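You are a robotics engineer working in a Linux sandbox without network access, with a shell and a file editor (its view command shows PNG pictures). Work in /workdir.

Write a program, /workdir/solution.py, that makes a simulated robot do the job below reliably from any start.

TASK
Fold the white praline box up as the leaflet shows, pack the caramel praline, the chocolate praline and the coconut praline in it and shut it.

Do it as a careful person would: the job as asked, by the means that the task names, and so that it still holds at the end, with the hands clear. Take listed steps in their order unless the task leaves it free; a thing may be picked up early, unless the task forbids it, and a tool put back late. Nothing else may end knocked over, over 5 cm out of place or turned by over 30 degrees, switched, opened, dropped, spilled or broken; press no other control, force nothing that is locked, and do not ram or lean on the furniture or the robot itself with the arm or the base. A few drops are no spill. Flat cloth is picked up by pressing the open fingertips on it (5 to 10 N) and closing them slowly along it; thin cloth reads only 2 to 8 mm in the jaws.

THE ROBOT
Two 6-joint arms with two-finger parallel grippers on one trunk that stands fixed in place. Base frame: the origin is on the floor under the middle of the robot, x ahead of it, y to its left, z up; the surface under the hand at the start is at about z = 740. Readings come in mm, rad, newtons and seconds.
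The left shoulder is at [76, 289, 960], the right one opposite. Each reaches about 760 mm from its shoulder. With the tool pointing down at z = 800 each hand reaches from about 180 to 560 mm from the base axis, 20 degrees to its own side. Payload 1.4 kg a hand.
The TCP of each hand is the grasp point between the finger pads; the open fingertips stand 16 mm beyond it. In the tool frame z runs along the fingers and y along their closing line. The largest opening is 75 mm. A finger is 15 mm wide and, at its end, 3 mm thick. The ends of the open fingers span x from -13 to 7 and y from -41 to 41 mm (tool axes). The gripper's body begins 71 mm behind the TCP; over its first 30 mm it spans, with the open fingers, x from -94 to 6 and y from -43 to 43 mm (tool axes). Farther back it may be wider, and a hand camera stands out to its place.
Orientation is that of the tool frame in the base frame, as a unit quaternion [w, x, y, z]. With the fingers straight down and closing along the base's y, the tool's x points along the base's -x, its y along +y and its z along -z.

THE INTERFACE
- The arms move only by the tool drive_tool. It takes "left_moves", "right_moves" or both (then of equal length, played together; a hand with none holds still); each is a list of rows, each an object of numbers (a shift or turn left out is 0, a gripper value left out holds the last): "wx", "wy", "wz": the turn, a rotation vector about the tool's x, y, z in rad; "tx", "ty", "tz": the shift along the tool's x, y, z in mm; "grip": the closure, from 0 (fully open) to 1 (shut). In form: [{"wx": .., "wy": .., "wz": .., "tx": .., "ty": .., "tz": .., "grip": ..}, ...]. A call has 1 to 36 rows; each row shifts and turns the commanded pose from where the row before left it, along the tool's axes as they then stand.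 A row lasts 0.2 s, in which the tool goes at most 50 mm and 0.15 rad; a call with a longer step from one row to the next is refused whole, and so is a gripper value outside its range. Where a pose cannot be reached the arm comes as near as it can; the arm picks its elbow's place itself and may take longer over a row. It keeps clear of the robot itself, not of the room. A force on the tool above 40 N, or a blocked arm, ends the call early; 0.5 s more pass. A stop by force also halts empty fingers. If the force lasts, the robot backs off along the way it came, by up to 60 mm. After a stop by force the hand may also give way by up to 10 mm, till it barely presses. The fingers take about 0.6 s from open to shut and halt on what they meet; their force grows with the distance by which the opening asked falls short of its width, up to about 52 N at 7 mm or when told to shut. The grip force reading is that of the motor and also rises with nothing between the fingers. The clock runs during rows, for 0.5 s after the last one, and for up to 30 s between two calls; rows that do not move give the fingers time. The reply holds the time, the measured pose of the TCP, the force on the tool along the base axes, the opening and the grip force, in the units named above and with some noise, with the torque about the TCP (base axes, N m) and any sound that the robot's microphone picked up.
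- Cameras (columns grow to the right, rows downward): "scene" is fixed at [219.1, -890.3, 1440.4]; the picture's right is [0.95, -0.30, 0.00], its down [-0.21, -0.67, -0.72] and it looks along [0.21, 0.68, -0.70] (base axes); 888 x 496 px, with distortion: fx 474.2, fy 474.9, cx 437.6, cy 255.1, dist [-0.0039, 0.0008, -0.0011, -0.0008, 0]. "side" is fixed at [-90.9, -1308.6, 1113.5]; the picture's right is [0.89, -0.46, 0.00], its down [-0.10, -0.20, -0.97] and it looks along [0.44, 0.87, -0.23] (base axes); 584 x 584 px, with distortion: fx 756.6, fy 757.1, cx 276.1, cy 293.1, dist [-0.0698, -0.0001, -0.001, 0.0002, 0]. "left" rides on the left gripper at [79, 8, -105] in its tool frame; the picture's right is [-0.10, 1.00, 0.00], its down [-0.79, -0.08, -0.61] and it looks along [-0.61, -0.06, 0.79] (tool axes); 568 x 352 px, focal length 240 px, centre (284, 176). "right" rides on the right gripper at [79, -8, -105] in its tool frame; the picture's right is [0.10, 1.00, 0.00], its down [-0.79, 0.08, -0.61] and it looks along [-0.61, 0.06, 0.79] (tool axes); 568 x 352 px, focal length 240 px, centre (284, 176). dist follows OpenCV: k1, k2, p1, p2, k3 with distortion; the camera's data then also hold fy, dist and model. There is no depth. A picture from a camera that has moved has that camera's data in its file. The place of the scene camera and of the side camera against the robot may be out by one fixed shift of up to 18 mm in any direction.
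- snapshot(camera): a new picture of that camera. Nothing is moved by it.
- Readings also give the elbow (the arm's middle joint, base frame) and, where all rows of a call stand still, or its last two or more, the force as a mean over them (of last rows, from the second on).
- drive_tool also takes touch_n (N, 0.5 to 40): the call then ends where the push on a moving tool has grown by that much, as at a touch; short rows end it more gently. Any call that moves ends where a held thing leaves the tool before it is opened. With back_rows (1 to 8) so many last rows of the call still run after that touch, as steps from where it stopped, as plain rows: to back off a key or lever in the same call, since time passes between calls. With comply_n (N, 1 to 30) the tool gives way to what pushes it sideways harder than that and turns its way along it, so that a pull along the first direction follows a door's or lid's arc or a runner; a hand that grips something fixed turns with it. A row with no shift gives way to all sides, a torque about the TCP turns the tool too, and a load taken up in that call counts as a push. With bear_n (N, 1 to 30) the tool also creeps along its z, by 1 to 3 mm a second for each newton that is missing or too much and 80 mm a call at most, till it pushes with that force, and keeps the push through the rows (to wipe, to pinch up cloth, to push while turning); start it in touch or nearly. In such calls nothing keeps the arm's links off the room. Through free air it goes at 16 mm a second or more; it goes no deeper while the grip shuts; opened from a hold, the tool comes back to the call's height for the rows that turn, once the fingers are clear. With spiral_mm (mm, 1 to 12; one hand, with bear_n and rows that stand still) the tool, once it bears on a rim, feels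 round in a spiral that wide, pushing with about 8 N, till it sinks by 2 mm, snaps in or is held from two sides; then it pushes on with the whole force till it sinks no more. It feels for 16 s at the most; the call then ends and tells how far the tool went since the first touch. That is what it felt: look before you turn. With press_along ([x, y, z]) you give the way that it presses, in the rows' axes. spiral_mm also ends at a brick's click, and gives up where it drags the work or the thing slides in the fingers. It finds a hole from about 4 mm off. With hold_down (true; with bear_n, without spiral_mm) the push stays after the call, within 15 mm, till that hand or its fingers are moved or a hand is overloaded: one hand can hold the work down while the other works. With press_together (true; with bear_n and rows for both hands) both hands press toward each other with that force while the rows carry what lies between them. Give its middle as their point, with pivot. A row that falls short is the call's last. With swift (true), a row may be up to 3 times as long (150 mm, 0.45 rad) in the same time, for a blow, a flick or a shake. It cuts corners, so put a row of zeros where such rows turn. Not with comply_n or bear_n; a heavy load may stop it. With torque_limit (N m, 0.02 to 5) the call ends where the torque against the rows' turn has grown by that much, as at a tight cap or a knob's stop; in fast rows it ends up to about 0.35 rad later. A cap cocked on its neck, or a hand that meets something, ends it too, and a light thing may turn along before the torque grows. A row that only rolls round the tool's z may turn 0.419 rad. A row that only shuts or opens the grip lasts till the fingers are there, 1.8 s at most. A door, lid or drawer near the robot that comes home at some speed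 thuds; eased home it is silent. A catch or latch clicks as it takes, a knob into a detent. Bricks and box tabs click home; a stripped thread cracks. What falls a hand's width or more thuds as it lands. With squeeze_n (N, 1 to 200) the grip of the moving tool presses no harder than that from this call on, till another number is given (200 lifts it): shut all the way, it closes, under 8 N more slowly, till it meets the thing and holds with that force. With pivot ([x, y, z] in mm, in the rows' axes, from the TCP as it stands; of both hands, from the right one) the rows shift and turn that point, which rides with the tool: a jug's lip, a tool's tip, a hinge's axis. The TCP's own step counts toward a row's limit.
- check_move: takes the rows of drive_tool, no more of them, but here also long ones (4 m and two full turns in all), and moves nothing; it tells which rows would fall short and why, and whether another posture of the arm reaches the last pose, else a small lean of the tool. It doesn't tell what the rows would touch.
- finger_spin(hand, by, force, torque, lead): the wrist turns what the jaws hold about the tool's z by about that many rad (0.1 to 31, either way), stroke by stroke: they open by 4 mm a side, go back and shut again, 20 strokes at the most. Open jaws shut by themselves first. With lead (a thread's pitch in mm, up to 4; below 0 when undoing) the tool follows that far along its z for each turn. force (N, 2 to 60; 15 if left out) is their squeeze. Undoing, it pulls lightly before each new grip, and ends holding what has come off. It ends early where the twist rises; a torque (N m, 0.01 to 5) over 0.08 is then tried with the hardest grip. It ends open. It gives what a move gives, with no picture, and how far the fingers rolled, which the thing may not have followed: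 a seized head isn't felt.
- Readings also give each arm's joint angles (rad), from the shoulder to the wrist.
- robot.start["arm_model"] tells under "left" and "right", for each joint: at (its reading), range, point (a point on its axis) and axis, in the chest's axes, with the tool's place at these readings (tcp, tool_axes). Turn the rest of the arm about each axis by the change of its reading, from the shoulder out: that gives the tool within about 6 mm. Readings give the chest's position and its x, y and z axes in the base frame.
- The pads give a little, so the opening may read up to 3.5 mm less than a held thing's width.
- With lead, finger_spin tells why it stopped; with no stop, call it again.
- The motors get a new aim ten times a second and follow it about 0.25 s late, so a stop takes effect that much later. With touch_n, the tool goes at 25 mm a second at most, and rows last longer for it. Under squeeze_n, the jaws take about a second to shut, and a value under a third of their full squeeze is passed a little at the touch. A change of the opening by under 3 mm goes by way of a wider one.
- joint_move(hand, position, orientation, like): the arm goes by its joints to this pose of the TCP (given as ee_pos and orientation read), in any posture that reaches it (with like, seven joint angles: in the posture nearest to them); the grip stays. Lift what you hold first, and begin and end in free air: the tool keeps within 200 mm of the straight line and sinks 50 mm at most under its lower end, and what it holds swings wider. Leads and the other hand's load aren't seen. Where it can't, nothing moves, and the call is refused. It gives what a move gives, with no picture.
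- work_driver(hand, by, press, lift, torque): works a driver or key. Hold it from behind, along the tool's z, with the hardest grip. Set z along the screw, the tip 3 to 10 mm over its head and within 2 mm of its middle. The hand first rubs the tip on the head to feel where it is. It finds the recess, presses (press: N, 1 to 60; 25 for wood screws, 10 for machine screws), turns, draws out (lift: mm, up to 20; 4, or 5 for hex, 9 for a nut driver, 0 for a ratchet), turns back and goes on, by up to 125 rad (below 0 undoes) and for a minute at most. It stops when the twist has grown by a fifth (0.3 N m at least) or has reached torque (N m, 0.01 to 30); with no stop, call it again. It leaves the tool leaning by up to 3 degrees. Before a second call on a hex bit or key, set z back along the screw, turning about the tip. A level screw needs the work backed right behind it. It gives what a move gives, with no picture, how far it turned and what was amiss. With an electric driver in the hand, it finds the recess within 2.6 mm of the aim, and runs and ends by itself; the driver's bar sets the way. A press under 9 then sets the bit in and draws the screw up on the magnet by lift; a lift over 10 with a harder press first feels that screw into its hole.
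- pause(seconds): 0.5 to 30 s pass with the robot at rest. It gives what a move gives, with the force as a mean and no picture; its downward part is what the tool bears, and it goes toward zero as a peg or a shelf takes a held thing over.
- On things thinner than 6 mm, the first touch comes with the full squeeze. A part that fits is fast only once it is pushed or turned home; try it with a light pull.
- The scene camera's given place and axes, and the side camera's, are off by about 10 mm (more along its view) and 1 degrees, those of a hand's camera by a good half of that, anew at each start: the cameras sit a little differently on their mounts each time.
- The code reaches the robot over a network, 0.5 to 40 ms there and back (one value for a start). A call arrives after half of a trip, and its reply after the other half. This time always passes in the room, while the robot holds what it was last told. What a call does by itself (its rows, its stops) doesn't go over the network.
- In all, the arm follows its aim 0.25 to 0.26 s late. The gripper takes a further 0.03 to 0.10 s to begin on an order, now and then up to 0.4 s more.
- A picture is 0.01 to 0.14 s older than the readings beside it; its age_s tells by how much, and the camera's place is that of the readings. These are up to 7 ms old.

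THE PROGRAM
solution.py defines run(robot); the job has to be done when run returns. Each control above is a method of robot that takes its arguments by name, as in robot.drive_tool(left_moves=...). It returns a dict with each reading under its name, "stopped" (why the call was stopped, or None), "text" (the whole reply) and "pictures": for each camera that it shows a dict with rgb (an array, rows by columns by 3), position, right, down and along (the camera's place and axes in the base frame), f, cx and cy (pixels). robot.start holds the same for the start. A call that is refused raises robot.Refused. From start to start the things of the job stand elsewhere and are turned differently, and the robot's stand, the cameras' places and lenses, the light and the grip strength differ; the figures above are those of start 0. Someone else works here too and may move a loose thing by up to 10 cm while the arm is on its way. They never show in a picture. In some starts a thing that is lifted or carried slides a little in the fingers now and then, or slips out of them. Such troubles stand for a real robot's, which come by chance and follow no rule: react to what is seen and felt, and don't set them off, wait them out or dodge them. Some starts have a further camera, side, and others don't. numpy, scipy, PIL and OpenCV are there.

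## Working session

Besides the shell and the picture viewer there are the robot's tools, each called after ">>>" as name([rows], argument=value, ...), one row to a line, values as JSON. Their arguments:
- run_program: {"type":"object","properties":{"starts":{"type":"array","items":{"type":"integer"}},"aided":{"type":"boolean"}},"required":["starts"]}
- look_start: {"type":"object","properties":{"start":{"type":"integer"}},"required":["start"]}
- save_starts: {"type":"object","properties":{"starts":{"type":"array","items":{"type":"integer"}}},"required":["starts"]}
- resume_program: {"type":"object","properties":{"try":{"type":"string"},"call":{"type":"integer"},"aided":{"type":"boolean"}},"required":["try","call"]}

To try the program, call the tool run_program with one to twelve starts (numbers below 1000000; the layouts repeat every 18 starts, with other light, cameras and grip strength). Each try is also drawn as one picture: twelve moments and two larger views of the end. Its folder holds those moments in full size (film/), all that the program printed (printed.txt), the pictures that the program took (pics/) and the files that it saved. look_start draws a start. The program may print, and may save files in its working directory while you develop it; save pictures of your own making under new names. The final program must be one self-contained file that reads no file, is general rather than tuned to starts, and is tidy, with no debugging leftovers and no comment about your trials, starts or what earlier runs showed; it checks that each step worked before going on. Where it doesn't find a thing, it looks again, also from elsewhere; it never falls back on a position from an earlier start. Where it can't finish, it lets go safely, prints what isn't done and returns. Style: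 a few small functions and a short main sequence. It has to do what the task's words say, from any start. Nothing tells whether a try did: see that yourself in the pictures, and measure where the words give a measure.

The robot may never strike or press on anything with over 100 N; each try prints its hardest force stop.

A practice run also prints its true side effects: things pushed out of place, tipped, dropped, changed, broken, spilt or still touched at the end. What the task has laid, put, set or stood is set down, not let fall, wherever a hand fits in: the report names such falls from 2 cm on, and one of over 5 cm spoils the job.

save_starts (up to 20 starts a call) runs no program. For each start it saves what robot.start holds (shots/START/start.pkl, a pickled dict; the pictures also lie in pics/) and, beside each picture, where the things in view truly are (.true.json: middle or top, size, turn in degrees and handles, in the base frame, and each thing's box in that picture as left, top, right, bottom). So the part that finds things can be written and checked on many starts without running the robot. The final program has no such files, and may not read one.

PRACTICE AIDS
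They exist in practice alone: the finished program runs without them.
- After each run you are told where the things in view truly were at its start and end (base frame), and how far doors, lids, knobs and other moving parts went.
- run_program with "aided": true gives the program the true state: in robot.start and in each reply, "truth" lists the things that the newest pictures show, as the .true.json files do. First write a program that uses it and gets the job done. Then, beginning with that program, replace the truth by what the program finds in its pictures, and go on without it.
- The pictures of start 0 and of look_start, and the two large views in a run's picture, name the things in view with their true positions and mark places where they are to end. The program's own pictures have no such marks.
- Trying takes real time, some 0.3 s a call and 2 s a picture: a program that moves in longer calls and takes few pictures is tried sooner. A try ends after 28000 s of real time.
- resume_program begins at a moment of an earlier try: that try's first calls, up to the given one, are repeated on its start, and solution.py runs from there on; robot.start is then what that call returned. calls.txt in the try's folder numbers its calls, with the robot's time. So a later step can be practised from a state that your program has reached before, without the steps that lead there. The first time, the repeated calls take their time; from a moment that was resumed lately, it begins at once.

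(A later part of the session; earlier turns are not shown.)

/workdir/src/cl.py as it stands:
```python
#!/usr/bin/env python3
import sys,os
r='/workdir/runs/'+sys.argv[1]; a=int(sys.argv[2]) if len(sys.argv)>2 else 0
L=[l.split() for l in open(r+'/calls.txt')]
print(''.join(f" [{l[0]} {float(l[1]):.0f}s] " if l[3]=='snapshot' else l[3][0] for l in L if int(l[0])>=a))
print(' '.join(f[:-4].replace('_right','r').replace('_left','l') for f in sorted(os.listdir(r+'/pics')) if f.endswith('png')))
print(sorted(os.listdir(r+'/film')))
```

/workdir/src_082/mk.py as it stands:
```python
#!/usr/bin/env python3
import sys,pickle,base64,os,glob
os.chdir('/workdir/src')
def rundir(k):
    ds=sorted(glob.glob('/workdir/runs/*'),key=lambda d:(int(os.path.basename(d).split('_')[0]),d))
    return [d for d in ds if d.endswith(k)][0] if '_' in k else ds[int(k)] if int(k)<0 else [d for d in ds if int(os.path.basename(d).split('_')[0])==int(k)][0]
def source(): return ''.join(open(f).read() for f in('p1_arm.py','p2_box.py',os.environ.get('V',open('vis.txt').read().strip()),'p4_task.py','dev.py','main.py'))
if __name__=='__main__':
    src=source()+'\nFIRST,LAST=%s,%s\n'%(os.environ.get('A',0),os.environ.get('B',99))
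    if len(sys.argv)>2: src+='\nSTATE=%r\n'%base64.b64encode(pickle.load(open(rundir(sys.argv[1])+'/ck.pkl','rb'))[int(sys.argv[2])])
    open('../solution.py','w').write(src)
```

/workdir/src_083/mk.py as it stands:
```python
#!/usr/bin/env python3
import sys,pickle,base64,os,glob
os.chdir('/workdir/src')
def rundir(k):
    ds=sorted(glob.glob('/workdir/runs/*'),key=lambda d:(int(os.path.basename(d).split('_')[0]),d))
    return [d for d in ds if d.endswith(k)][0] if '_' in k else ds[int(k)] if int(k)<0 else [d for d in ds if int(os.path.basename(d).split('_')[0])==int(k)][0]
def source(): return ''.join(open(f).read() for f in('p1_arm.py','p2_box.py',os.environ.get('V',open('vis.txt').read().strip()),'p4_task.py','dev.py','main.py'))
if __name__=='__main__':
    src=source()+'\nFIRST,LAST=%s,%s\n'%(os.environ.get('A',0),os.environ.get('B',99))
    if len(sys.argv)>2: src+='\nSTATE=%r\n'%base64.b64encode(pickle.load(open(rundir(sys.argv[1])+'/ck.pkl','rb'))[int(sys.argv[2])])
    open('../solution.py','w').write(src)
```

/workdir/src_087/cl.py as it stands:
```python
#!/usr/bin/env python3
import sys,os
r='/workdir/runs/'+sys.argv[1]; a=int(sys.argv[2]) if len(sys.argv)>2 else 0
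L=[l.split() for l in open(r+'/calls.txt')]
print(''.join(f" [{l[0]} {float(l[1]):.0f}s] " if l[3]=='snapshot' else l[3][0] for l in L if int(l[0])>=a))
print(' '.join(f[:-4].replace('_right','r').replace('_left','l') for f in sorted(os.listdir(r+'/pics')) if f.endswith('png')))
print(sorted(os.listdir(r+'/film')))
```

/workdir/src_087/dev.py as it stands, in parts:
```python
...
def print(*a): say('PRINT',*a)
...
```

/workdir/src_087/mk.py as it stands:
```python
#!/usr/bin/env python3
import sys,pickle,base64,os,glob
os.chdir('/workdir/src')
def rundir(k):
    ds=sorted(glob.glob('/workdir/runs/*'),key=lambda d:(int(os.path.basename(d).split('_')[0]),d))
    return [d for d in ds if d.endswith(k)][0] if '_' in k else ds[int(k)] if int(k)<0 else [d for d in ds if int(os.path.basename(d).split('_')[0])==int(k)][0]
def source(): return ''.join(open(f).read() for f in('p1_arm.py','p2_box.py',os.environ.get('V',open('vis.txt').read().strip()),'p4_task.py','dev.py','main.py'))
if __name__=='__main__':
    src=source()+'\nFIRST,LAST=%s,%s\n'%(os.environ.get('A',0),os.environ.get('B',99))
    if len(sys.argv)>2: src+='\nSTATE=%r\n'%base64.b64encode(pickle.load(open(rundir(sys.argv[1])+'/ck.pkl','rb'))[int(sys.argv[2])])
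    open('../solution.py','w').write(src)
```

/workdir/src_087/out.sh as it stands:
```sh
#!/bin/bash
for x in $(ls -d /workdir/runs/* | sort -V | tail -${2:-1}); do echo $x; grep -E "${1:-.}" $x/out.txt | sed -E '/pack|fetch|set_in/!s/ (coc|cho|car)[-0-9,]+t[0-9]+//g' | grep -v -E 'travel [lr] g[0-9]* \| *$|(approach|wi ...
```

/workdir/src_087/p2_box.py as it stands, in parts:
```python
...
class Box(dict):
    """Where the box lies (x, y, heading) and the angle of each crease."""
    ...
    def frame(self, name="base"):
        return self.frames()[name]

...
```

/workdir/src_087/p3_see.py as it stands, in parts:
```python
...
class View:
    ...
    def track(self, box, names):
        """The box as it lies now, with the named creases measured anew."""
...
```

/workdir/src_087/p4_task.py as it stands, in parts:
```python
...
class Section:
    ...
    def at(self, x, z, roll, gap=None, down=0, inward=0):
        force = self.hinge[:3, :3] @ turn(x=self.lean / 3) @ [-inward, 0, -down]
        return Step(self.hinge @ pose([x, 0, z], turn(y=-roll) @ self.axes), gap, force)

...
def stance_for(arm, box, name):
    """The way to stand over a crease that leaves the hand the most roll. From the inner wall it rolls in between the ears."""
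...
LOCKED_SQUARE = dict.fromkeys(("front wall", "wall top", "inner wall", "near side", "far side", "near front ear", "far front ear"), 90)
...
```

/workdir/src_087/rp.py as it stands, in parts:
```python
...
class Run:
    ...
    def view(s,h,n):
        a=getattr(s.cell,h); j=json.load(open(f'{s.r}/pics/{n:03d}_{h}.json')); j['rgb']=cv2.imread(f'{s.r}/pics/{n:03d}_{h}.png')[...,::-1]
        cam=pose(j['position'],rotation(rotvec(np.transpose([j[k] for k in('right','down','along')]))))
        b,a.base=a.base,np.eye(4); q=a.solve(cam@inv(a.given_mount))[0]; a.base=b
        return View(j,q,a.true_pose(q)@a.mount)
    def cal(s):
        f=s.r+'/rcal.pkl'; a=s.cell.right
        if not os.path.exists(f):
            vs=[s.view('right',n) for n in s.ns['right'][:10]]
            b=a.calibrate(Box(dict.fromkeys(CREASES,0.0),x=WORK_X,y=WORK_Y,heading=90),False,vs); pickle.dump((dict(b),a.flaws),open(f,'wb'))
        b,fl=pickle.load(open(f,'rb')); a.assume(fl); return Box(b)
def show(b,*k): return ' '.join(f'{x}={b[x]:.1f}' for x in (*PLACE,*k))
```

View /tmp/m.png

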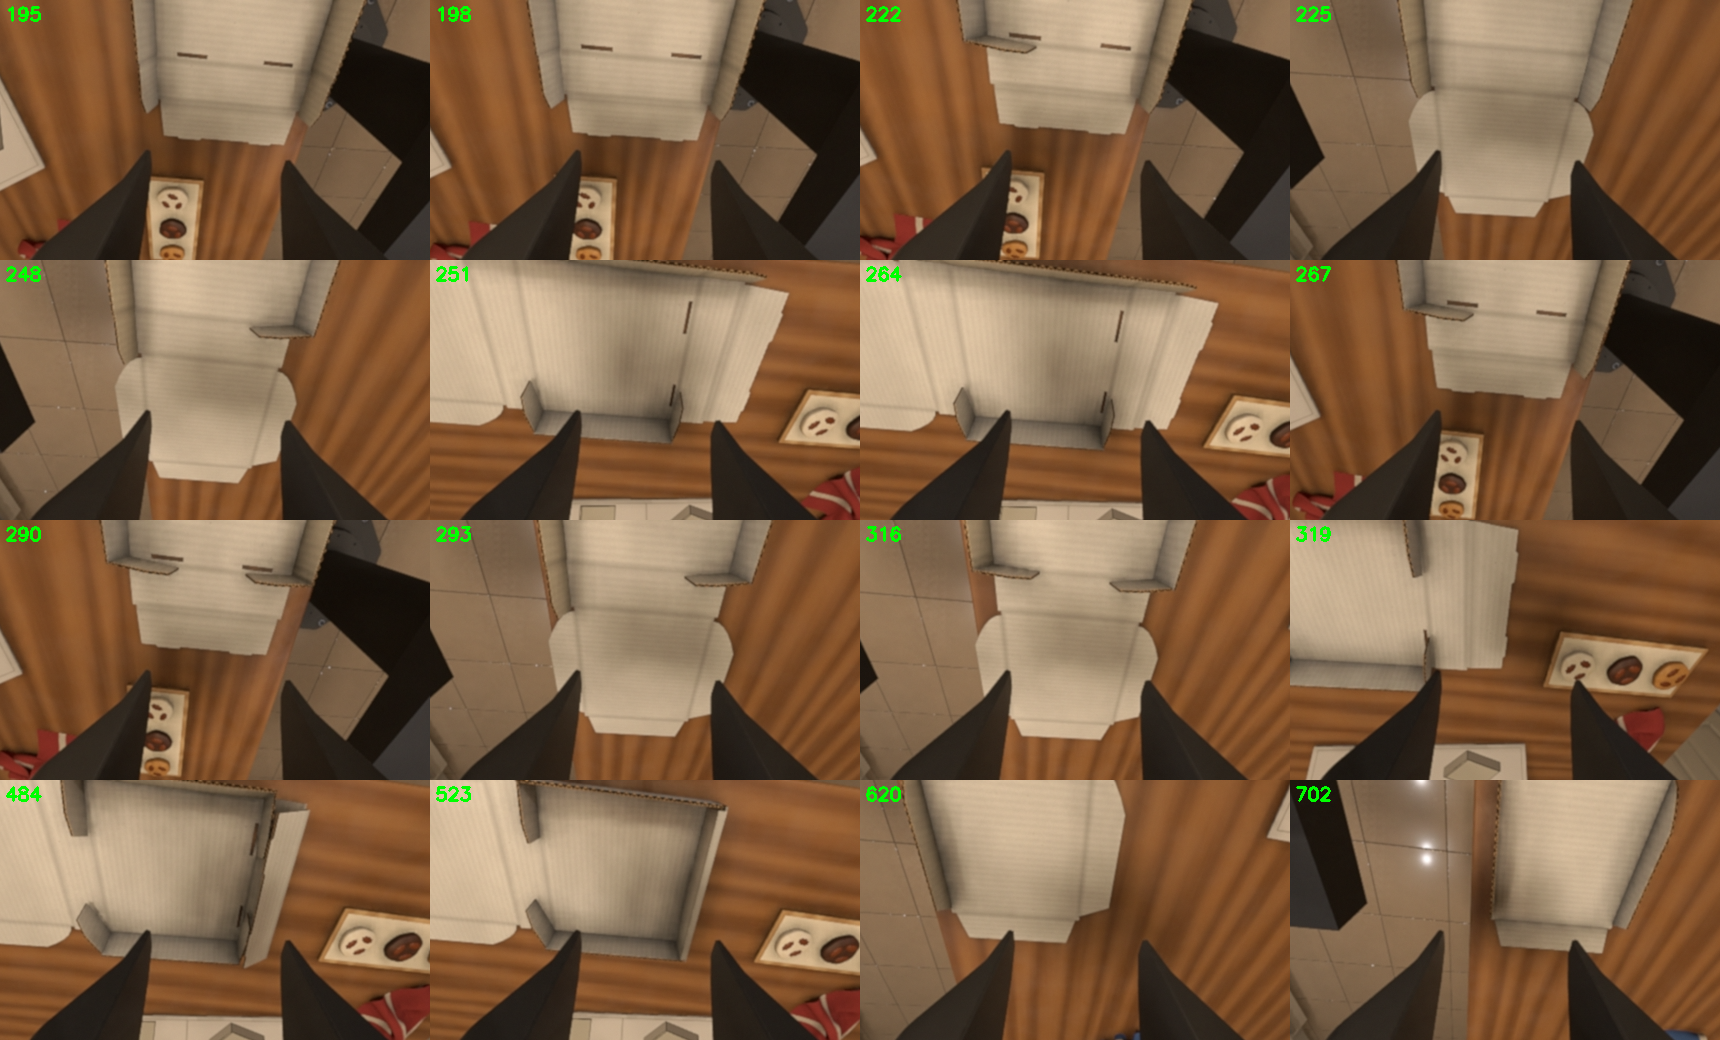

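```bash
cd /workdir/src; export OMP_NUM_THREADS=1; cp -r /workdir/src /workdir/src_088; (timeout 200 python - <<'E'
from rp import *
r=Run('088_start410'); b=r.cal(); print(show(b), r.cell.right.flaws.round(1))
b=Box(b,x=410,y=-200,heading=90); b.update({'near side':80,'far side':80,'near front ear':87,'far front ear':87,'far back ear':87,'near back ear':87})
b=r.view('right',316).track(b,['far back ear']); print(316,show(b,'far back ear'))
b.update(LOCKED_SQUARE); b.update(x=405,y=-160)
for n in (523,543,555):
    try: b=r.view('right',n).track(b,['far back ear']); print(n,show(b,'far back ear'))
    except Failed as e: print(n,e)
b.update({'near wing':92,'far wing':92,'tuck flap':53,'x':400,'y':-130})
for n in (772,780):
    try: b=r.view('right',n).track(b,['far back ear']); print(n,show(b,'far back ear'))
    except Failed as e: print(n,e)
E
) ; ./cl.py 088_start411 300 | head -1 | cut -c1-1500; ./cl.py 088_start400 300 | head -1 | cut -c1-900
```

```text
x=459.4 y=-224.5 heading=86.1 [-0.5 -0.7  1.2  0.4  0.1  1.2 -0.  -0.5  0.6  0.2  0.8  0.4  0.  -0.
 -0.2  0.2 -0.7 -0. ]
316 x=398.2 y=-199.4 heading=90.0 far back ear=84.6
523 x=395.7 y=-153.7 heading=90.3 far back ear=69.2
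543 x=396.3 y=-152.2 heading=90.2 far back ear=68.8
555 x=394.7 y=-131.1 heading=90.5 far back ear=68.8
772 x=385.3 y=-125.1 heading=90.7 far back ear=69.7
780 too few of the box's edges show
p [301 483s] jjddjddddpdddjddjjdp [322 520s] jp [325 524s] jjddjddddpdddjddjjdp [346 560s] jp [349 563s] jjddjddddpdddjddjjdp [370 601s] jp [373 604s] jjddjddddpdddjddjjdp [394 642s] jp [397 644s] jdddddpdjdp [409 671s] jdddddpdjdp [421 698s] jdddddpdjdp [433 725s] jdddddpddjdp [446 747s] jp [449 750s] jdddddddjdp [461 767s] jddjdp [468 776s] jdddddpdjdp [480 796s] jdddddddddpddddddddddddddddjjddjdp [515 856s] jdddddddddddddddddddjjdp [540 899s] jdddddddjdp [552 920s] jddjdp [559 928s] jdddddddddddddddddddddddjjdddddjddddddddddddjddjjdp [611 1023s] jddjddddpdpdjddjdp [630 1057s] jdddddddjdp [642 1073s] jp [645 1076s] jddddjdp [654 1087s] jdddddpdjdp [666 1113s] jdddddpdjdp [678 1137s] jdddddpddjdp [691 1161s] jddddpddjp [702 1187s] jddddpddjp [713 1213s] jddddpddjp [724 1240s] jddddpddjp [735 1266s] jddddpddjp [746 1293s] jddddpddjp [757 1320s] jp [760 1323s] jdddddpdjdp [772 1350s] jdddddpddjdp [785 1369s] jp [788 1372s] jdddddpdjdp [800 1401s] jddddddpdjdp [813 1432s] jdddddpddjdp [826 1456s] jddddpddjp [837 1481s] jjdp [842 1487s] jp [845 1490s] jp [848 1493s] ddddddddjdp [860 1512s] jp [863 1514s] jp [866 1517s] jp [869 1519s] jp [872 1522s] ddddddddjdp [884 1541s] jp [887 1543s] jp [890 1546s] jp [893 1549s] ddddddddjdp [905 1566s] jjp [909 1571s] jddddjp [917 1583s] jdddddpddddjjdp [933 1613s] jddjdddddddddddddpddddjjdp [960 1669s] ddjddj
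jp [302 461s] jdddddpdjdp [314 487s] jdddddpdjdp [326 510s] jdddddpddjdp [339 533s] jp [342 536s] jdddddddjdp [354 551s] jddjdp [361 560s] jdddddpdjdp [373 578s] jddddddddpdppddddddddddddddddddddddddddddjjddddddjddjjdp [430 678s] jddjddddpdpdjddjdp [449 711s] jdddddddjdp [461 727s] jp [464 730s] jdddddpdjdp [476 757s] jdddddpdjdp [488 785s] jdddddpddjdp [501 808s] jddddpddjp [512 833s] jp [515 835s] jddddpddjp [526 861s] jp [529 863s] jddddpddjp [540 889s] jp [543 891s] jddddpddjp [554 917s] jp [557 919s] jddddpddjp [568 944s] jp [571 947s] jddddddjdp [582 965s] jddddpddjp [593 989s] jp [596 991s] jddddpddjp [607 1017s] jp [610 1020s] jdddddddjdp [622 1036s] jp [625 1040s] jdddddpdjdp [637 1066s] jdddddpddjdp [650 1085s] jp [653 1088s] jdddddpdjdp [665 1116s] jdddddpdjdp [677 1145s] jdddddpddjdp [690 1168s] jddddpddjp [701 1196s] jjdp [706 1201s] jp [709 1204s] jddddddddjdp [722 1225s] j
```

```bash
cd /workdir/src; python - <<'E'
import cv2,numpy as np,os
d='/workdir/runs/088_start410/pics/'
ims=[]
for n in ['375_right','382_left','395_left','428_left','472_right']:
    im=cv2.imread(d+f'{n}.png'); cv2.putText(im,str(n),(5,20),0,0.6,(0,255,0),2); ims.append(im)
ims.append(cv2.resize(cv2.imread(d+'../film/07_688s.png')[120:260,220:446],(568,352),interpolation=cv2.INTER_CUBIC))
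cv2.imwrite('/tmp/m.png',np.vstack([np.hstack(ims[i:i+3]) for i in range(0,6,3)]))
E
grep -n -B6 -A2 "FB62" ../runs/078_start5/out.txt | cut -c1-170;  grep -n -B4 -A1 "FB81" ../runs/079_start11/out.txt | cut -c1-170
```

```text
312-FREE 400,-130,50 edge 208.0 -> 400,-130
313-361 view_from/travel r g75 | 
314-363 LOOK at -24,0,0 sh0.75 1s
315-364 approach/travel r g75 | 
316-365 take_flap/approach r e 1,3,-1 F -1,-2,2 g16 | 
317-366 shift_box/take_flap r e 0,-21,21 F 0,-2,8 g16 | 439,-153 t31 BW10 LID4 FG3
318:367 shift_box/take_flap r e -6,5,-16 F 0,-1,4 g0 | 437,-159 h92 t0 FB62 BW0 LID0 FG1
319-368 take_flap/shut r e -6,5,-16 F 0,-2,4 g0/39 | 
320-PRINT Trying again: the flap is not between the fingers
625-700 LOOK at 8,0,0 sh0.75 1s
626-701 approach/travel r g72 | 
627-702 take_flap/approach r e 2,0,1 F -1,-1,3 g32 | 
628-703 shift_box/take_flap r e 0,0,-1 F -1,-1,2 g32 | 
629:704 shift_box/take_flap r e -1,4,-7 F -2,4,8 g2 | 426,-132 FB81
630-705 take_flap/shut r e -1,4,-7 F -2,4,7 g2/52 | 
```

View /tmp/m.png

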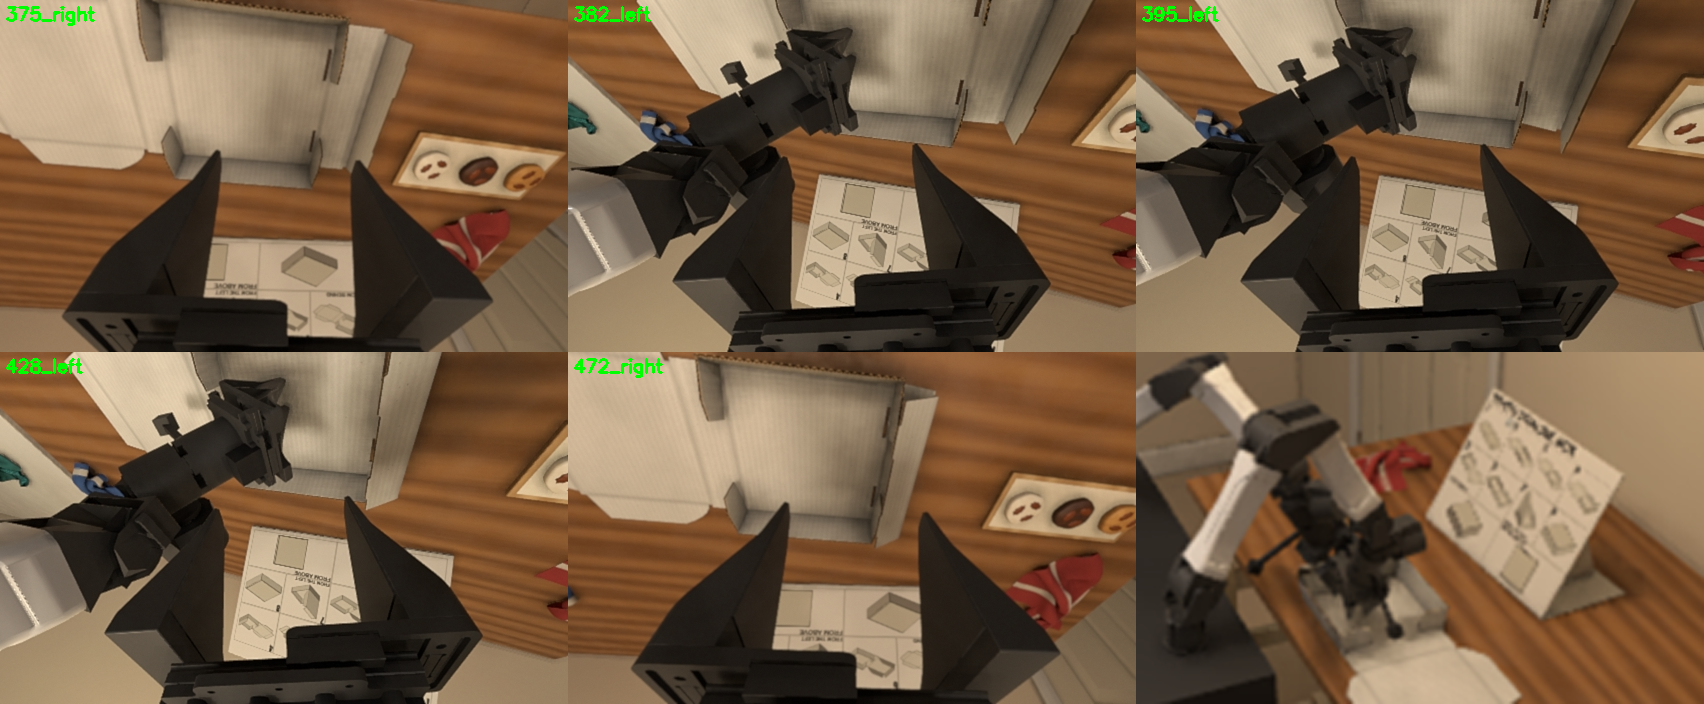

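```bash
cd /workdir/src; export OMP_NUM_THREADS=1; (timeout 300 python - <<'E'
from rp import *
r=Run('088_start410'); b=r.cal()
b=Box(b,x=400,y=-160,heading=90); b.update({'near side':80,'far side':80,'near front ear':87,'far front ear':87,'far back ear':85,'near back ear':87,'front wall':52,'wall top':35,'inner wall':75})
for n in (472,484):
  for nm in ('front wall','far back ear','far side'):
    try: b=r.view('right',n).track(b,[nm]); print(n,show(b,nm))
    except Failed as e: print(n,e)
  if n==472: b0=Box(b)
def st(b,side='far side'):
    s=stance_for(r.cell.right,b,side); p=inv(b.frame())@s.section.at(0,14,0).pose
    return f'x={p[0,3]:.0f} toolx={p[0,0]:.1f} lean={s.section.lean} up={-p[0,2]:.2f} rolls {s.least_roll},{s.most_roll}'
print(st(b0))
for x in (380,400,415,430,445):
    for y in (-200,-160,-130): print(x,y,[st(Box(b0,x=x,y=y,heading=h)) for h in (83,90,100)])
E
) & (timeout 300 python - <<'E'
from rp import *
for run,lo,hi in(('088_start400',490,665),('088_start411',690,815)):
    r=Run(run); b=r.cal()
    b=Box(b,x=410,y=-130,heading=95); b.update({'far back ear':85,'near back ear':87}); b.update(LOCKED_SQUARE); o=[]
    for n in r.ns['right']:
        if lo<=n<=hi:
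            try: b=r.view('right',n).track(b,['near wing']); o.append(f'{n} '+show(b,'near wing'))
            except Failed as e: o.append(f'{n} {e}')
    print(run,*o,sep='\n')
E
) > /tmp/o2.txt; wait; cat /tmp/o2.txt
```

```text
472 x=422.8 y=-199.3 heading=89.3 front wall=50.1
472 x=422.9 y=-199.4 heading=89.3 far back ear=83.0
472 x=422.9 y=-199.3 heading=89.3 far side=77.9
484 x=396.5 y=-161.5 heading=90.4 front wall=49.0
484 x=396.7 y=-161.4 heading=90.4 far back ear=67.1
484 x=396.7 y=-161.5 heading=90.4 far side=78.0
x=-50 toolx=1.0 lean=0 up=-0.00 rolls -8,48
380 -200 ['x=0 toolx=-1.0 lean=0 up=-0.00 rolls -12,48', 'x=0 toolx=-1.0 lean=0 up=-0.00 rolls -12,48', 'x=-0 toolx=-1.0 lean=0 up=-0.00 rolls -12,48']
380 -160 ['x=0 toolx=1.0 lean=0 up=-0.00 rolls -12,48', 'x=0 toolx=1.0 lean=0 up=-0.00 rolls -12,48', 'x=-25 toolx=1.0 lean=0 up=-0.00 rolls -12,48']
380 -130 ['x=0 toolx=1.0 lean=0 up=-0.00 rolls -12,48', 'x=0 toolx=1.0 lean=0 up=-0.00 rolls -12,48', 'x=0 toolx=1.0 lean=10 up=-0.17 rolls -12,48']
400 -200 ['x=0 toolx=1.0 lean=0 up=-0.00 rolls -12,48', 'x=0 toolx=1.0 lean=10 up=-0.17 rolls -12,48', 'x=-0 toolx=-1.0 lean=0 up=-0.00 rolls -8,48']
400 -160 ['x=0 toolx=1.0 lean=0 up=-0.00 rolls -12,48', 'x=0 toolx=1.0 lean=10 up=-0.17 rolls -12,48', 'x=0 toolx=1.0 lean=0 up=-0.00 rolls -8,48']
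400 -130 ['x=-25 toolx=1.0 lean=0 up=-0.00 rolls -12,48', 'x=0 toolx=1.0 lean=10 up=-0.17 rolls -12,48', 'x=0 toolx=1.0 lean=10 up=-0.17 rolls -8,48']
415 -200 ['x=0 toolx=1.0 lean=10 up=-0.17 rolls -12,48', 'x=0 toolx=1.0 lean=0 up=-0.00 rolls -8,48', 'x=0 toolx=-1.0 lean=0 up=-0.00 rolls -4,48']
415 -160 ['x=0 toolx=1.0 lean=10 up=-0.17 rolls -12,48', 'x=-25 toolx=1.0 lean=0 up=-0.00 rolls -8,48', 'x=0 toolx=1.0 lean=0 up=-0.00 rolls -4,48']
415 -130 ['x=0 toolx=1.0 lean=10 up=-0.17 rolls -12,48', 'x=-50 toolx=1.0 lean=0 up=-0.00 rolls -8,48', 'x=-25 toolx=1.0 lean=0 up=-0.00 rolls -4,48']
430 -200 ['x=-25 toolx=1.0 lean=0 up=-0.00 rolls -8,48', 'x=0 toolx=1.0 lean=0 up=-0.00 rolls -4,48', 'x=0 toolx=1.0 lean=0 up=-0.00 rolls -4,48']
430 -160 ['x=-50 toolx=1.0 lean=0 up=-0.00 rolls -8,48', 'x=0 toolx=1.0 lean=0 up=-0.00 rolls -4,48', 'x=0 toolx=1.0 lean=0 up=-0.00 rolls 0,48']
430 -130 ['x=-50 toolx=1.0 lean=0 up=-0.00 rolls -8,48', 'x=-25 toolx=1.0 lean=0 up=-0.00 rolls -4,48', 'x=0 toolx=1.0 lean=0 up=-0.00 rolls 0,48']
445 -200 ['x=0 toolx=1.0 lean=0 up=-0.00 rolls -4,48', 'x=0 toolx=1.0 lean=0 up=-0.00 rolls 0,48', 'x=-0 toolx=1.0 lean=0 up=-0.00 rolls 0,48']
445 -160 ['x=-25 toolx=1.0 lean=0 up=-0.00 rolls -4,48', 'x=-50 toolx=1.0 lean=10 up=-0.17 rolls -4,48', 'x=0 toolx=-1.0 lean=0 up=-0.00 rolls 4,48']
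445 -130 ['x=-50 toolx=1.0 lean=10 up=-0.17 rolls -8,48', 'x=0 toolx=1.0 lean=0 up=-0.00 rolls 0,48', 'x=0 toolx=1.0 lean=0 up=-0.00 rolls 4,48']
Traceback (most recent call last):
  File "<stdin>", line 3, in <module>
  File "/workdir/src/rp.py", line 7, in __init__
    s.r='/workdir/runs/'+run; s.cell=Cell(R(run.split('start')[1]))
                                          ~^^^^^^^^^^^^^^^^^^^^^^^
  File "/workdir/src/rp.py", line 4, in __init__
    def __init__(s,n): s.start=pickle.load(open(f'/workdir/shots/{n}/start.pkl','rb'))
                                           ~~~~^^^^^^^^^^^^^^^^^^^^^^^^^^^^^^^^^^^^^^
FileNotFoundError: [Errno 2] No such file or directory: '/workdir/shots/400/start.pkl'
```

>>> save_starts(starts=[400,411])

```text
shots/400: start.pkl, pics/000_scene.true.json, pics/000_right.true.json, pics/000_left.true.json, pics/000_side.true.json
shots/411: start.pkl, pics/000_scene.true.json, pics/000_right.true.json, pics/000_left.true.json, pics/000_side.true.json
```

```bash
cd /workdir/src; export OMP_NUM_THREADS=1; cat > /tmp/w.py <<'E'
from rp import *
run,lo,hi=sys.argv[1],int(sys.argv[2]),int(sys.argv[3])
r=Run(run); b=r.cal(); print(r.cell.right.flaws.round(1))
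b=Box(b,x=410,y=-130,heading=95); b.update({'far back ear':85,'near back ear':87}); b.update(LOCKED_SQUARE); o=[]
for n in r.ns['right']:
    if lo<=n<=hi:
        try: b=r.view('right',n).track(b,['near wing']); s=stance_for(r.cell.right,b,'near wing'); p=inv(b.frame())@s.section.at(0,14,0).pose; o.append(f'{n} '+show(b,'near wing')+f' | x={p[0,3]:.0f} toolx={p[0,0]:.1f} lean={s.section.lean} rolls {s.least_roll},{s.most_roll}')
        except Failed as e: o.append(f'{n} {e}')
print(run,*o,sep='\n')
E
PYTHONPATH=. timeout 300 python /tmp/w.py 088_start400 490 675 > /tmp/o1.txt & PYTHONPATH=. timeout 300 python /tmp/w.py 088_start411 685 815 > /tmp/o2.txt; wait; cat /tmp/o1.txt /tmp/o2.txt
```

```text
Traceback (most recent call last):
Traceback (most recent call last):
  File "/tmp/w.py", line 1, in <module>
    from rp import *
  File "/workdir/src/rp.py", line 2, in <module>
    exec(''.join(open('/workdir/src/'+f).read() for f in('p1_arm.py','p2_box.py','p3_see.py','p4_task.py')))
    ~~~~^^^^^^^^^^^^^^^^^^^^^^^^^^^^^^^^^^^^^^^^^^^^^^^^^^^^^^^^^^^^^^^^^^^^^^^^^^^^^^^^^^^^^^^^^^^^^^^^^^^^
  File "<string>", line 10, in <module>
ModuleNotFoundError: No module named 'cv2'
  File "/tmp/w.py", line 1, in <module>
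    from rp import *
  File "/workdir/src/rp.py", line 2, in <module>
    exec(''.join(open('/workdir/src/'+f).read() for f in('p1_arm.py','p2_box.py','p3_see.py','p4_task.py')))
    ~~~~^^^^^^^^^^^^^^^^^^^^^^^^^^^^^^^^^^^^^^^^^^^^^^^^^^^^^^^^^^^^^^^^^^^^^^^^^^^^^^^^^^^^^^^^^^^^^^^^^^^^
  File "<string>", line 10, in <module>
ModuleNotFoundError: No module named 'cv2'
```

```bash
cd /workdir/src; export OMP_NUM_THREADS=1; cp /tmp/w.py w.py; timeout 300 python w.py 088_start400 490 675 > /tmp/o1.txt & timeout 300 python w.py 088_start411 685 815 > /tmp/o2.txt; wait; cat /tmp/o1.txt /tmp/o2.txt
```

```text
[ 0.4 -0.5  1.3  0.8  1.1  0.9  0.  -0.5  0.2 -0.1  0.9  1.5 -0.  -0.
 -0.3 -0.5 -0.8  0. ]
088_start400
498 too few of the box's edges show
511 too few of the box's edges show
514 x=403.0 y=-130.3 heading=101.7 near wing=0.0 | x=-255 toolx=-1.0 lean=10 rolls -12,42
526 x=399.1 y=-133.1 heading=100.2 near wing=2.4 | x=-205 toolx=-1.0 lean=0 rolls -16,42
539 x=398.6 y=-134.2 heading=99.9 near wing=24.3 | x=-205 toolx=-1.0 lean=0 rolls -16,42
553 x=391.8 y=-131.5 heading=100.4 near wing=75.5 | x=-205 toolx=-1.0 lean=0 rolls -16,42
564 x=394.1 y=-130.0 heading=101.0 near wing=75.1 | x=-205 toolx=-1.0 lean=0 rolls -16,42
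567 x=393.7 y=-131.1 heading=101.1 near wing=75.2 | x=-205 toolx=-1.0 lean=0 rolls -16,42
579 x=396.0 y=-128.9 heading=101.8 near wing=75.1 | x=-205 toolx=-1.0 lean=0 rolls -16,42
582 x=395.5 y=-129.3 heading=102.0 near wing=75.0 | x=-205 toolx=-1.0 lean=0 rolls -16,42
593 x=398.9 y=-127.9 heading=102.8 near wing=75.5 | x=-205 toolx=1.0 lean=0 rolls -16,39
596 x=398.5 y=-128.6 heading=102.9 near wing=75.6 | x=-205 toolx=1.0 lean=0 rolls -16,39
608 x=399.8 y=-124.2 heading=103.9 near wing=75.4 | x=-205 toolx=-1.0 lean=0 rolls -16,39
611 x=400.4 y=-126.8 heading=103.6 near wing=75.5 | x=-205 toolx=-1.0 lean=0 rolls -16,39
622 x=401.9 y=-125.2 heading=104.3 near wing=75.7 | x=-205 toolx=-1.0 lean=0 rolls -16,39
625 x=401.6 y=-125.9 heading=104.4 near wing=75.9 | x=-205 toolx=-1.0 lean=0 rolls -16,39
637 x=408.7 y=-121.2 heading=107.8 near wing=75.8 | x=-230 toolx=1.0 lean=0 rolls -16,33
648 x=408.1 y=-117.4 heading=109.0 near wing=76.9 | x=-230 toolx=1.0 lean=0 rolls -16,33
651 x=408.5 y=-120.7 heading=108.8 near wing=77.4 | x=-230 toolx=1.0 lean=0 rolls -16,33
663 x=410.6 y=-119.6 heading=109.0 near wing=91.3 | x=-205 toolx=-1.0 lean=10 rolls -16,39
666 too few of the box's edges show
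[ 0.5  0.1 -0.3  0.  -0.2 -0.1  0.  -0.7  0.5  0.2 -0.4 -0.4  0.  -0.
 -0.3 -0.4 -0.5  0. ]
088_start411
686 too few of the box's edges show
698 too few of the box's edges show
701 x=399.2 y=-127.6 heading=90.2 near wing=0.0 | x=-255 toolx=1.0 lean=0 rolls -16,45
710 x=396.2 y=-128.4 heading=90.3 near wing=0.0 | x=-230 toolx=-1.0 lean=0 rolls -16,48
723 x=389.7 y=-128.4 heading=89.7 near wing=14.6 | x=-255 toolx=-1.0 lean=0 rolls -16,48
735 x=389.5 y=-129.0 heading=89.5 near wing=32.0 | x=-255 toolx=-1.0 lean=0 rolls -16,48
748 x=392.1 y=-132.0 heading=89.8 near wing=77.8 | x=-255 toolx=-1.0 lean=0 rolls -16,48
760 x=390.8 y=-132.1 heading=89.8 near wing=84.3 | x=-255 toolx=-1.0 lean=0 rolls -16,48
771 x=391.7 y=-131.8 heading=90.0 near wing=84.2 | x=-255 toolx=-1.0 lean=0 rolls -16,48
783 x=391.6 y=-131.8 heading=90.1 near wing=84.3 | x=-255 toolx=-1.0 lean=0 rolls -16,48
794 x=392.0 y=-131.1 heading=90.6 near wing=86.4 | x=-255 toolx=-1.0 lean=0 rolls -16,48
805 x=392.6 y=-130.8 heading=90.9 near wing=86.1 | x=-255 toolx=-1.0 lean=0 rolls -16,48
```

```bash
cd /workdir/runs; for r in 079_start* 08*_start*; do [ -f $r/out.txt ] && { grep -B1 -A0 -E "pause 6" $r/out.txt | grep "press_over" | grep -E " (NW|NG|FG)[0-9]{3}" | sed -E "s/ (coc|cho|car)[-0-9,]+t[0-9]+//g; s/fold_flap\/press_over r //; s/^/$r /" | cut -c1-110; }; done; f=087_start108/out.txt; n=$(grep -n "press_over.* NW1" $f | head -1 | cut -d: -f1); sed -n "$((n-6)),$((n+8))p" $f | cut -c1-150
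```

```text
sed: invalid option -- '6'
Usage: sed [OPTION]... {script-only-if-no-other-script} [input-file]...

  -n, --quiet, --silent
                 suppress automatic printing of pattern space
      --debug
                 annotate program execution
  -e script, --expression=script
                 add the script to the commands to be executed
  -f script-file, --file=script-file
                 add the contents of script-file to the commands to be executed
  --follow-symlinks
                 follow symlinks when processing in place
  -i[SUFFIX], --in-place[=SUFFIX]
                 edit files in place (makes backup if SUFFIX supplied)
  -l N, --line-length=N
                 specify the desired line-wrap length for the 'l' command
  --posix
                 disable all GNU extensions.
  -E, -r, --regexp-extended
                 use extended regular expressions in the script
                 (for portability use POSIX -E).
  -s, --separate
                 consider files as separate rather than as a single,
                 continuous long stream.
      --sandbox
                 operate in sandbox mode (disable e/r/w commands).
  -u, --unbuffered
                 load minimal amounts of data from the input files and flush
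                 the output buffers more often
  -z, --null-data
                 separate lines by NUL characters
      --help     display this help and exit
      --version  output version information and exit

If no -e, --expression, -f, or --file option is given, then the first
non-option argument is taken as the sed script to interpret.  All
remaining arguments are names of input files; if no input files are
specified, then the standard input is read.

GNU sed home page: <https://www.gnu.org/software/sed/>.
General help using GNU software: <https://www.gnu.org/gethelp/>.
```

```bash
cd /workdir/runs; f=087_start108/out.txt; n=$(grep -nE " NW1[0-9]{2}" $f | tail -1 | cut -d: -f1); sed -n "$((n-6)),$((n+7))p" $f | cut -c1-150; for r in 079_start* 08*_start*; do [ -f $r/out.txt ] && { grep -B1 -E "pause 6" $r/out.txt | grep -E " (NW|NG|FG)[0-9]{3}" | grep -v lid | sed -E "s/ (coc|cho|car)[-0-9,]+t[0-9]+//g; s/fold_flap\/[a-z_]+ r //; s/^/$r /; s/_start/_/" | cut -c1-90; }; done
```

```text
558 view_from/travel r g72 | 
560 LOOK NW87(87) at 1,2,0 sh0.99 1s
561 approach/travel r g72 | 
562 press_ove/approach r e 0,4,-3 F 1,0,4 g72 | 
563 fold_flap/press_ove r e 2,3,-1 F -1,0,2 g72 | 
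564 fold_flap/press_ove r e 3,5,0 F -1,2,15 g72 | 
565 fold_flap/press_ove r e 2,14,0 F 2,-5,16 g28 | 390,-133 NW150
567 fold_flap/press_ove r e 1,13,2 F 3,3,2 g72 | NW89
568 fold_flap/press_ove r e 1,4,-2 F 1,-4,-2 g72 | 
569 view_from/travel r g72 | 
571 LOOK NW89(89) at 4,1,0 sh0.97 1s
== ck 571 near wing t=1013 cpu 55
FREE 400,-130,30 edge 280.0 -> 400,-130
572 view_from/travel r g72 | 
080_4 475 e 2,-1,-2 F 2,5,21 g28 | 395,-131 FG160
081_13 532 e 2,16,1 F 2,-3,18 g28 | 393,-130 NW139
081_13 533 pause 6 | NW138
082_5 558 e 2,18,-2 F 0,-4,17 g27 | 428,-136 h91 NW138
087_108 644 e 3,-1,-2 F 1,5,21 g28 | FG160
087_209 627 e 2,-3,-1 F 1,4,21 g28 | 393,-124 FG159
```

```bash
cd /workdir/runs; python - <<'E'
import glob,re
for f in sorted(glob.glob('07[89]_*/out.txt')+glob.glob('08*/out.txt')):
    L=open(f).read().splitlines(); o=[]
    for i,l in enumerate(L):
        m=re.search(r'press_ove r e (\S+) F (\S+) g(\d+) .* (NW|FG)(1\d\d)',l)
        if m and 'press_ove' in L[i-1]:
            e0=re.search(r' e (\S+)',L[i-1])
            o.append(f'{m[4]}{m[5]} {e0 and e0[1]}>{m[1]} g{m[3]}')
    print(f[:-8].replace('start',''),' | '.join(o))
E
grep -n '" e \| e ' ../src/dev*.py | head -3; grep -n "' e '\|e {" ../src/*.py | head
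```

```text
078_1 FG155 2,1,0>2,-5,0 g28 | NW145 2,6,1>1,14,0 g29 | NW156 3,4,0>0,12,0 g30
078_2 FG156 -1,1,-1>3,-3,-3 g29 | NW141 2,6,0>2,13,0 g29 | NW148 2,4,0>2,15,0 g28
078_5 FG154 -1,1,-3>3,0,-6 g28 | NW149 -1,4,-2>-2,11,-3 g29 | NW143 1,8,-2>-1,16,-3 g28 | NW152 2,5,-2>1,17,-2 g27
078_7 FG158 2,-1,-1>3,-3,-2 g29 | NW150 0,3,0>-2,10,0 g29
079_10 FG159 0,2,-2>2,-1,-4 g28 | NW146 1,4,-1>1,12,-1 g29 | NW149 2,6,-1>2,15,-1 g28 | NW160 2,5,-1>2,14,-2 g27
079_11 FG155 1,2,-1>3,-3,-1 g29 | NW154 3,2,0>1,9,0 g32
079_4 FG158 0,1,-1>3,-1,-2 g28
079_9 FG159 0,4,-2>2,-1,-3 g28 | NW147 1,4,0>1,13,-1 g29 | NW142 0,5,-1>-2,15,-1 g28 | NW139 2,8,-1>2,20,-1 g28 | NW142 2,5,-2>2,18,-1 g27 | NW146 1,6,-1>1,20,-1 g27 | NW140 1,8,-1>0,19,-1 g27 | NW149 1,7,-1>0,18,-1 g27
080_12 
080_3 FG159 1,3,0>1,-1,0 g29 | NW139 3,4,0>0,13,0 g32 | NW152 3,5,0>1,13,1 g30
080_4 FG160 0,2,-1>2,-1,-2 g28 | NW148 1,0,0>0,10,1 g30 | NW155 1,3,-1>-2,10,-1 g32
080_8 FG154 2,-1,-1>3,-3,-2 g29 | NW146 1,5,0>-1,12,0 g29 | NW156 3,2,0>0,12,0 g28
081_13 FG161 1,3,-1>2,1,-1 g28 | NW140 3,6,1>3,14,1 g29 | NW139 1,6,1>2,16,1 g28 | NW155 2,5,1>2,14,1 g27
081_14 FG157 0,2,-2>1,-2,-3 g29 | NW140 1,6,-1>1,14,-1 g29 | NW141 1,6,-1>1,14,-1 g28 | NW154 2,3,-1>2,16,-1 g26
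081_15 FG151 1,2,-3>3,-2,-4 g29 | NW142 3,4,-2>1,14,-2 g29 | NW134 2,4,-2>0,15,-1 g29 | NW149 3,5,-2>3,17,-1 g27
081_16 FG161 -1,3,-2>2,2,-1 g28 | NW153 4,4,1>2,10,0 g31
082_17 FG159 1,1,-3>1,0,-4 g29 | NW141 3,6,-1>2,15,-2 g29 | NW143 2,5,-2>1,14,-2 g28 | NW157 2,5,-1>1,15,-2 g27
082_20 FG159 0,2,-3>3,-1,-3 g28 | NW138 1,4,0>-2,15,0 g29 | NW144 4,5,0>3,17,0 g28 | NW148 2,5,0>1,18,0 g28 | NW102 1,5,-1>-2,24,5 g27
082_30 FG162 2,3,-3>2,1,-4 g28 | NW141 0,4,-2>-1,10,-1 g29 | NW138 2,5,-1>-1,15,-1 g27 | NW148 1,5,-2>-1,16,-1 g28 | NW149 3,5,-2>2,15,-1 g27 | NW148 2,6,-1>2,16,-1 g27 | NW151 3,4,-2>3,16,-1 g26
082_5 FG159 3,3,-4>3,0,-5 g28 | NW146 2,7,-2>2,14,-3 g29 | NW139 2,7,-2>2,16,-2 g28 | NW138 2,7,-2>2,18,-2 g27 | NW158 2,6,-2>1,15,-2 g26
087_108 NW146 2,4,0>0,12,0 g29 | NW150 3,5,0>2,14,0 g28 | FG160 1,1,-1>3,-1,-2 g28
087_209 NW136 0,7,0>-1,13,0 g34 | NW151 3,4,0>0,10,0 g32 | FG159 3,3,-1>2,-3,-1 g28
087_311 NW138 1,5,-1>-1,14,-1 g29 | NW147 0,3,-2>-1,14,-2 g28 | NW145 0,5,-2>-1,17,-1 g27 | NW148 1,5,-2>-2,15,-2 g27 | FG157 0,3,-3>3,1,-4 g29
087_318 NW140 2,4,-2>0,14,-2 g29 | NW144 4,5,-2>3,15,-1 g28 | NW138 3,5,-2>3,16,-1 g28 | NW143 2,5,-2>2,18,-2 g28 | NW141 2,5,-2>2,19,-2 g27 | NW154 1,5,-2>2,15,-2 g26 | FG153 -1,1,-3>3,-3,-4 g29
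../src/main.py:5:            if FIRST<=k<=LAST: f(cell); ck(f'stage {k} done')
../src/main_seq.py:5:            if FIRST<=k<=LAST: f(cell); ck(f'stage {k} done')
../src/p1_arm.py:176:            raise Failed(f"the {self.name} hand cannot reach {goal[:3, 3].round()}")
../src/p1_arm.py:215:                    raise Failed(f"the {self.name} hand cannot reach {aim[:3, 3].round()}")
../src/p1_arm.py:258:                    raise Failed(f"the {self.name} arm: {stop}")
../src/p1_arm.py:304:        raise Failed(f"the {self.name} hand cannot reach {goal[:3, 3].round()}")
../src/p3_see.py:322:        raise Failed(f"the {arm.name} camera does not find the flat blank")
../src/p3_see.py:362:        raise Failed(f"the {' and '.join(names) or 'box'} cannot be made out")
../src/p3_see.py:373:        raise Failed(f"the {name} praline is not to be seen")
../src/p4_task.py:134:    raise Failed(f"the {name} stays at {angle:.0f} degrees")
```

```bash
cd /workdir/src; ls; grep -n " e \|'e\b" mk.py o.py dev* hook* 2>/dev/null | head; grep -ln "LOOK" *.py
```

```text
cl.py
dev.py
e1.py
ed.py
ev.py
fake.py
fakes.sh
final.py
main.py
main_seq.py
mar.py
mk.py
o.py
o.sh
out.sh
p1_arm.py
p2_box.py
p3_see.py
p3_truth.py
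p4_task.py
p5_run.py
pics.py
pr.py
rp.py
scratch.py
seg.sh
syn.py
t1.py
t10.py
t11.py
t12.py
t13.py
t14.py
t15.py
t16.py
t2.py
t3.py
t4.py
t5.py
t6.py
t7.py
t8.py
t9.py
vis.txt
vt.py
w.py
dev.py:33:                say(s.n,tag,h[0],*(('e',f3(B.T@(now[:3,3]-a.aim[:3,3])),'F',f3(B.T@r[h+'_force'])) if name=='drive_tool' else ()),'g%.0f'%a.opening()+('/%.0f'%r[h+'_gripper_force'] if a.squeeze else ''),'|',changes(),*ex)
dev.py
o.py
```

```bash
cd /workdir/src; sed -n 20,40p dev.py | cut -c1-260; grep -n "^B=\|B=" dev.py | cut -c1-200; cd ../runs; n=$(grep -n "NW102" 082_start20/out.txt | head -1 | cut -d: -f1); sed -n "$((n-6)),$((n+6))p" 082_start20/out.txt | cut -c1-130
```

```text
    def __init__(s,robot): s.r=robot; s.start=robot.start; s.Refused=robot.Refused; s.n=0
    def __getattr__(s,name):
        def call(**k):
            st=[f for f in traceback.extract_stack() if f.name not in('call','drive','move','run','main','<module>','<lambda>') and 'solution' in f.filename]
            tag='/'.join(f.name[:9] for f in st[-2:] if f.name not in('travel',) or 1)
            s.n+=1
            try: r=getattr(s.r,name)(**k)
            except s.r.Refused as e: say(s.n,tag,'REFUSED',str(e)[:200]); raise
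            note(r); e=dict(n=s.n,name=name,tag=tag,r={a:b for a,b in r.items() if a not in('text','truth')},true=dict(TRUE),fresh=[tname(t['name']) for t in r.get('truth',[])]); LOG.append(e)
            h=k.get('hand') or ('left' if 'left_moves' in k else 'right' if 'right_moves' in k else None)
            ex=[l for l in r.get('text','').split('\n') if l and not l.startswith(('left_','right_','chest','clock','left joints','right joints','stops so'))] if name!='snapshot' else []
            if h and CELL:
                a=getattr(CELL[0],h); a.reply=r; B=turn(z=90); now=a.now(); e['cmd']=a.command; e['h']=h
                say(s.n,tag,h[0],*(('e',f3(B.T@(now[:3,3]-a.aim[:3,3])),'F',f3(B.T@r[h+'_force'])) if name=='drive_tool' else ()),'g%.0f'%a.opening()+('/%.0f'%r[h+'_gripper_force'] if a.squeeze else ''),'|',changes(),*ex)
            else:
                c=changes()
                if c or ex: say(s.n,name[:5],k.get('seconds',''),'|',c,*ex)
            return r
        return call
def dump(cell): return pickle.dumps(dict(arms={h:{k:v for k,v in getattr(cell,h).__dict__.items() if k not in('robot','reply','other')} for h in('left','right')},box=dict(cell.box or {}),cell={k:(np.uint8(np.clip(v,0,255)) if k=='room' and v is not None else v
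def ck(name=''):
32:                a=getattr(CELL[0],h); a.reply=r; B=turn(z=90); now=a.now(); e['cmd']=a.command; e['h']=h
584 view_from/travel r g72 | 
586 LOOK NW88(88) at 5,3,1 sh0.93 1s
587 approach/travel r g72 | 
588 press_ove/approach r e 0,4,-1 F -1,0,2 g72 | 
589 fold_flap/press_ove r e 0,4,-1 F -1,2,2 g72 | 
590 fold_flap/press_ove r e 1,5,-1 F 0,5,17 g72 | 
591 fold_flap/press_ove r e -2,24,5 F 0,-1,0 g27 | 391,-128 h92 NW102 stopped in row 29 (right hand): the force on the tool passed
PRINT Trying again: the right arm: stopped in row 29 (right hand): the force on the tool passed its limit at 40 N (the readings ar
592 recoverin/let_go r e 1,-2,-1 F -1,-2,2 g41 | 393,-127 h93 NW89
593 let_go/withdraw r e -1,-3,-5 F 2,0,-5 g41 | 
594 view_from/travel r g41 | 
595 view_from/travel r e 1,0,0 F 3,6,-3 g75 | 
597 LOOK NW89(89) at 7,4,0 sh0.98 1s
```

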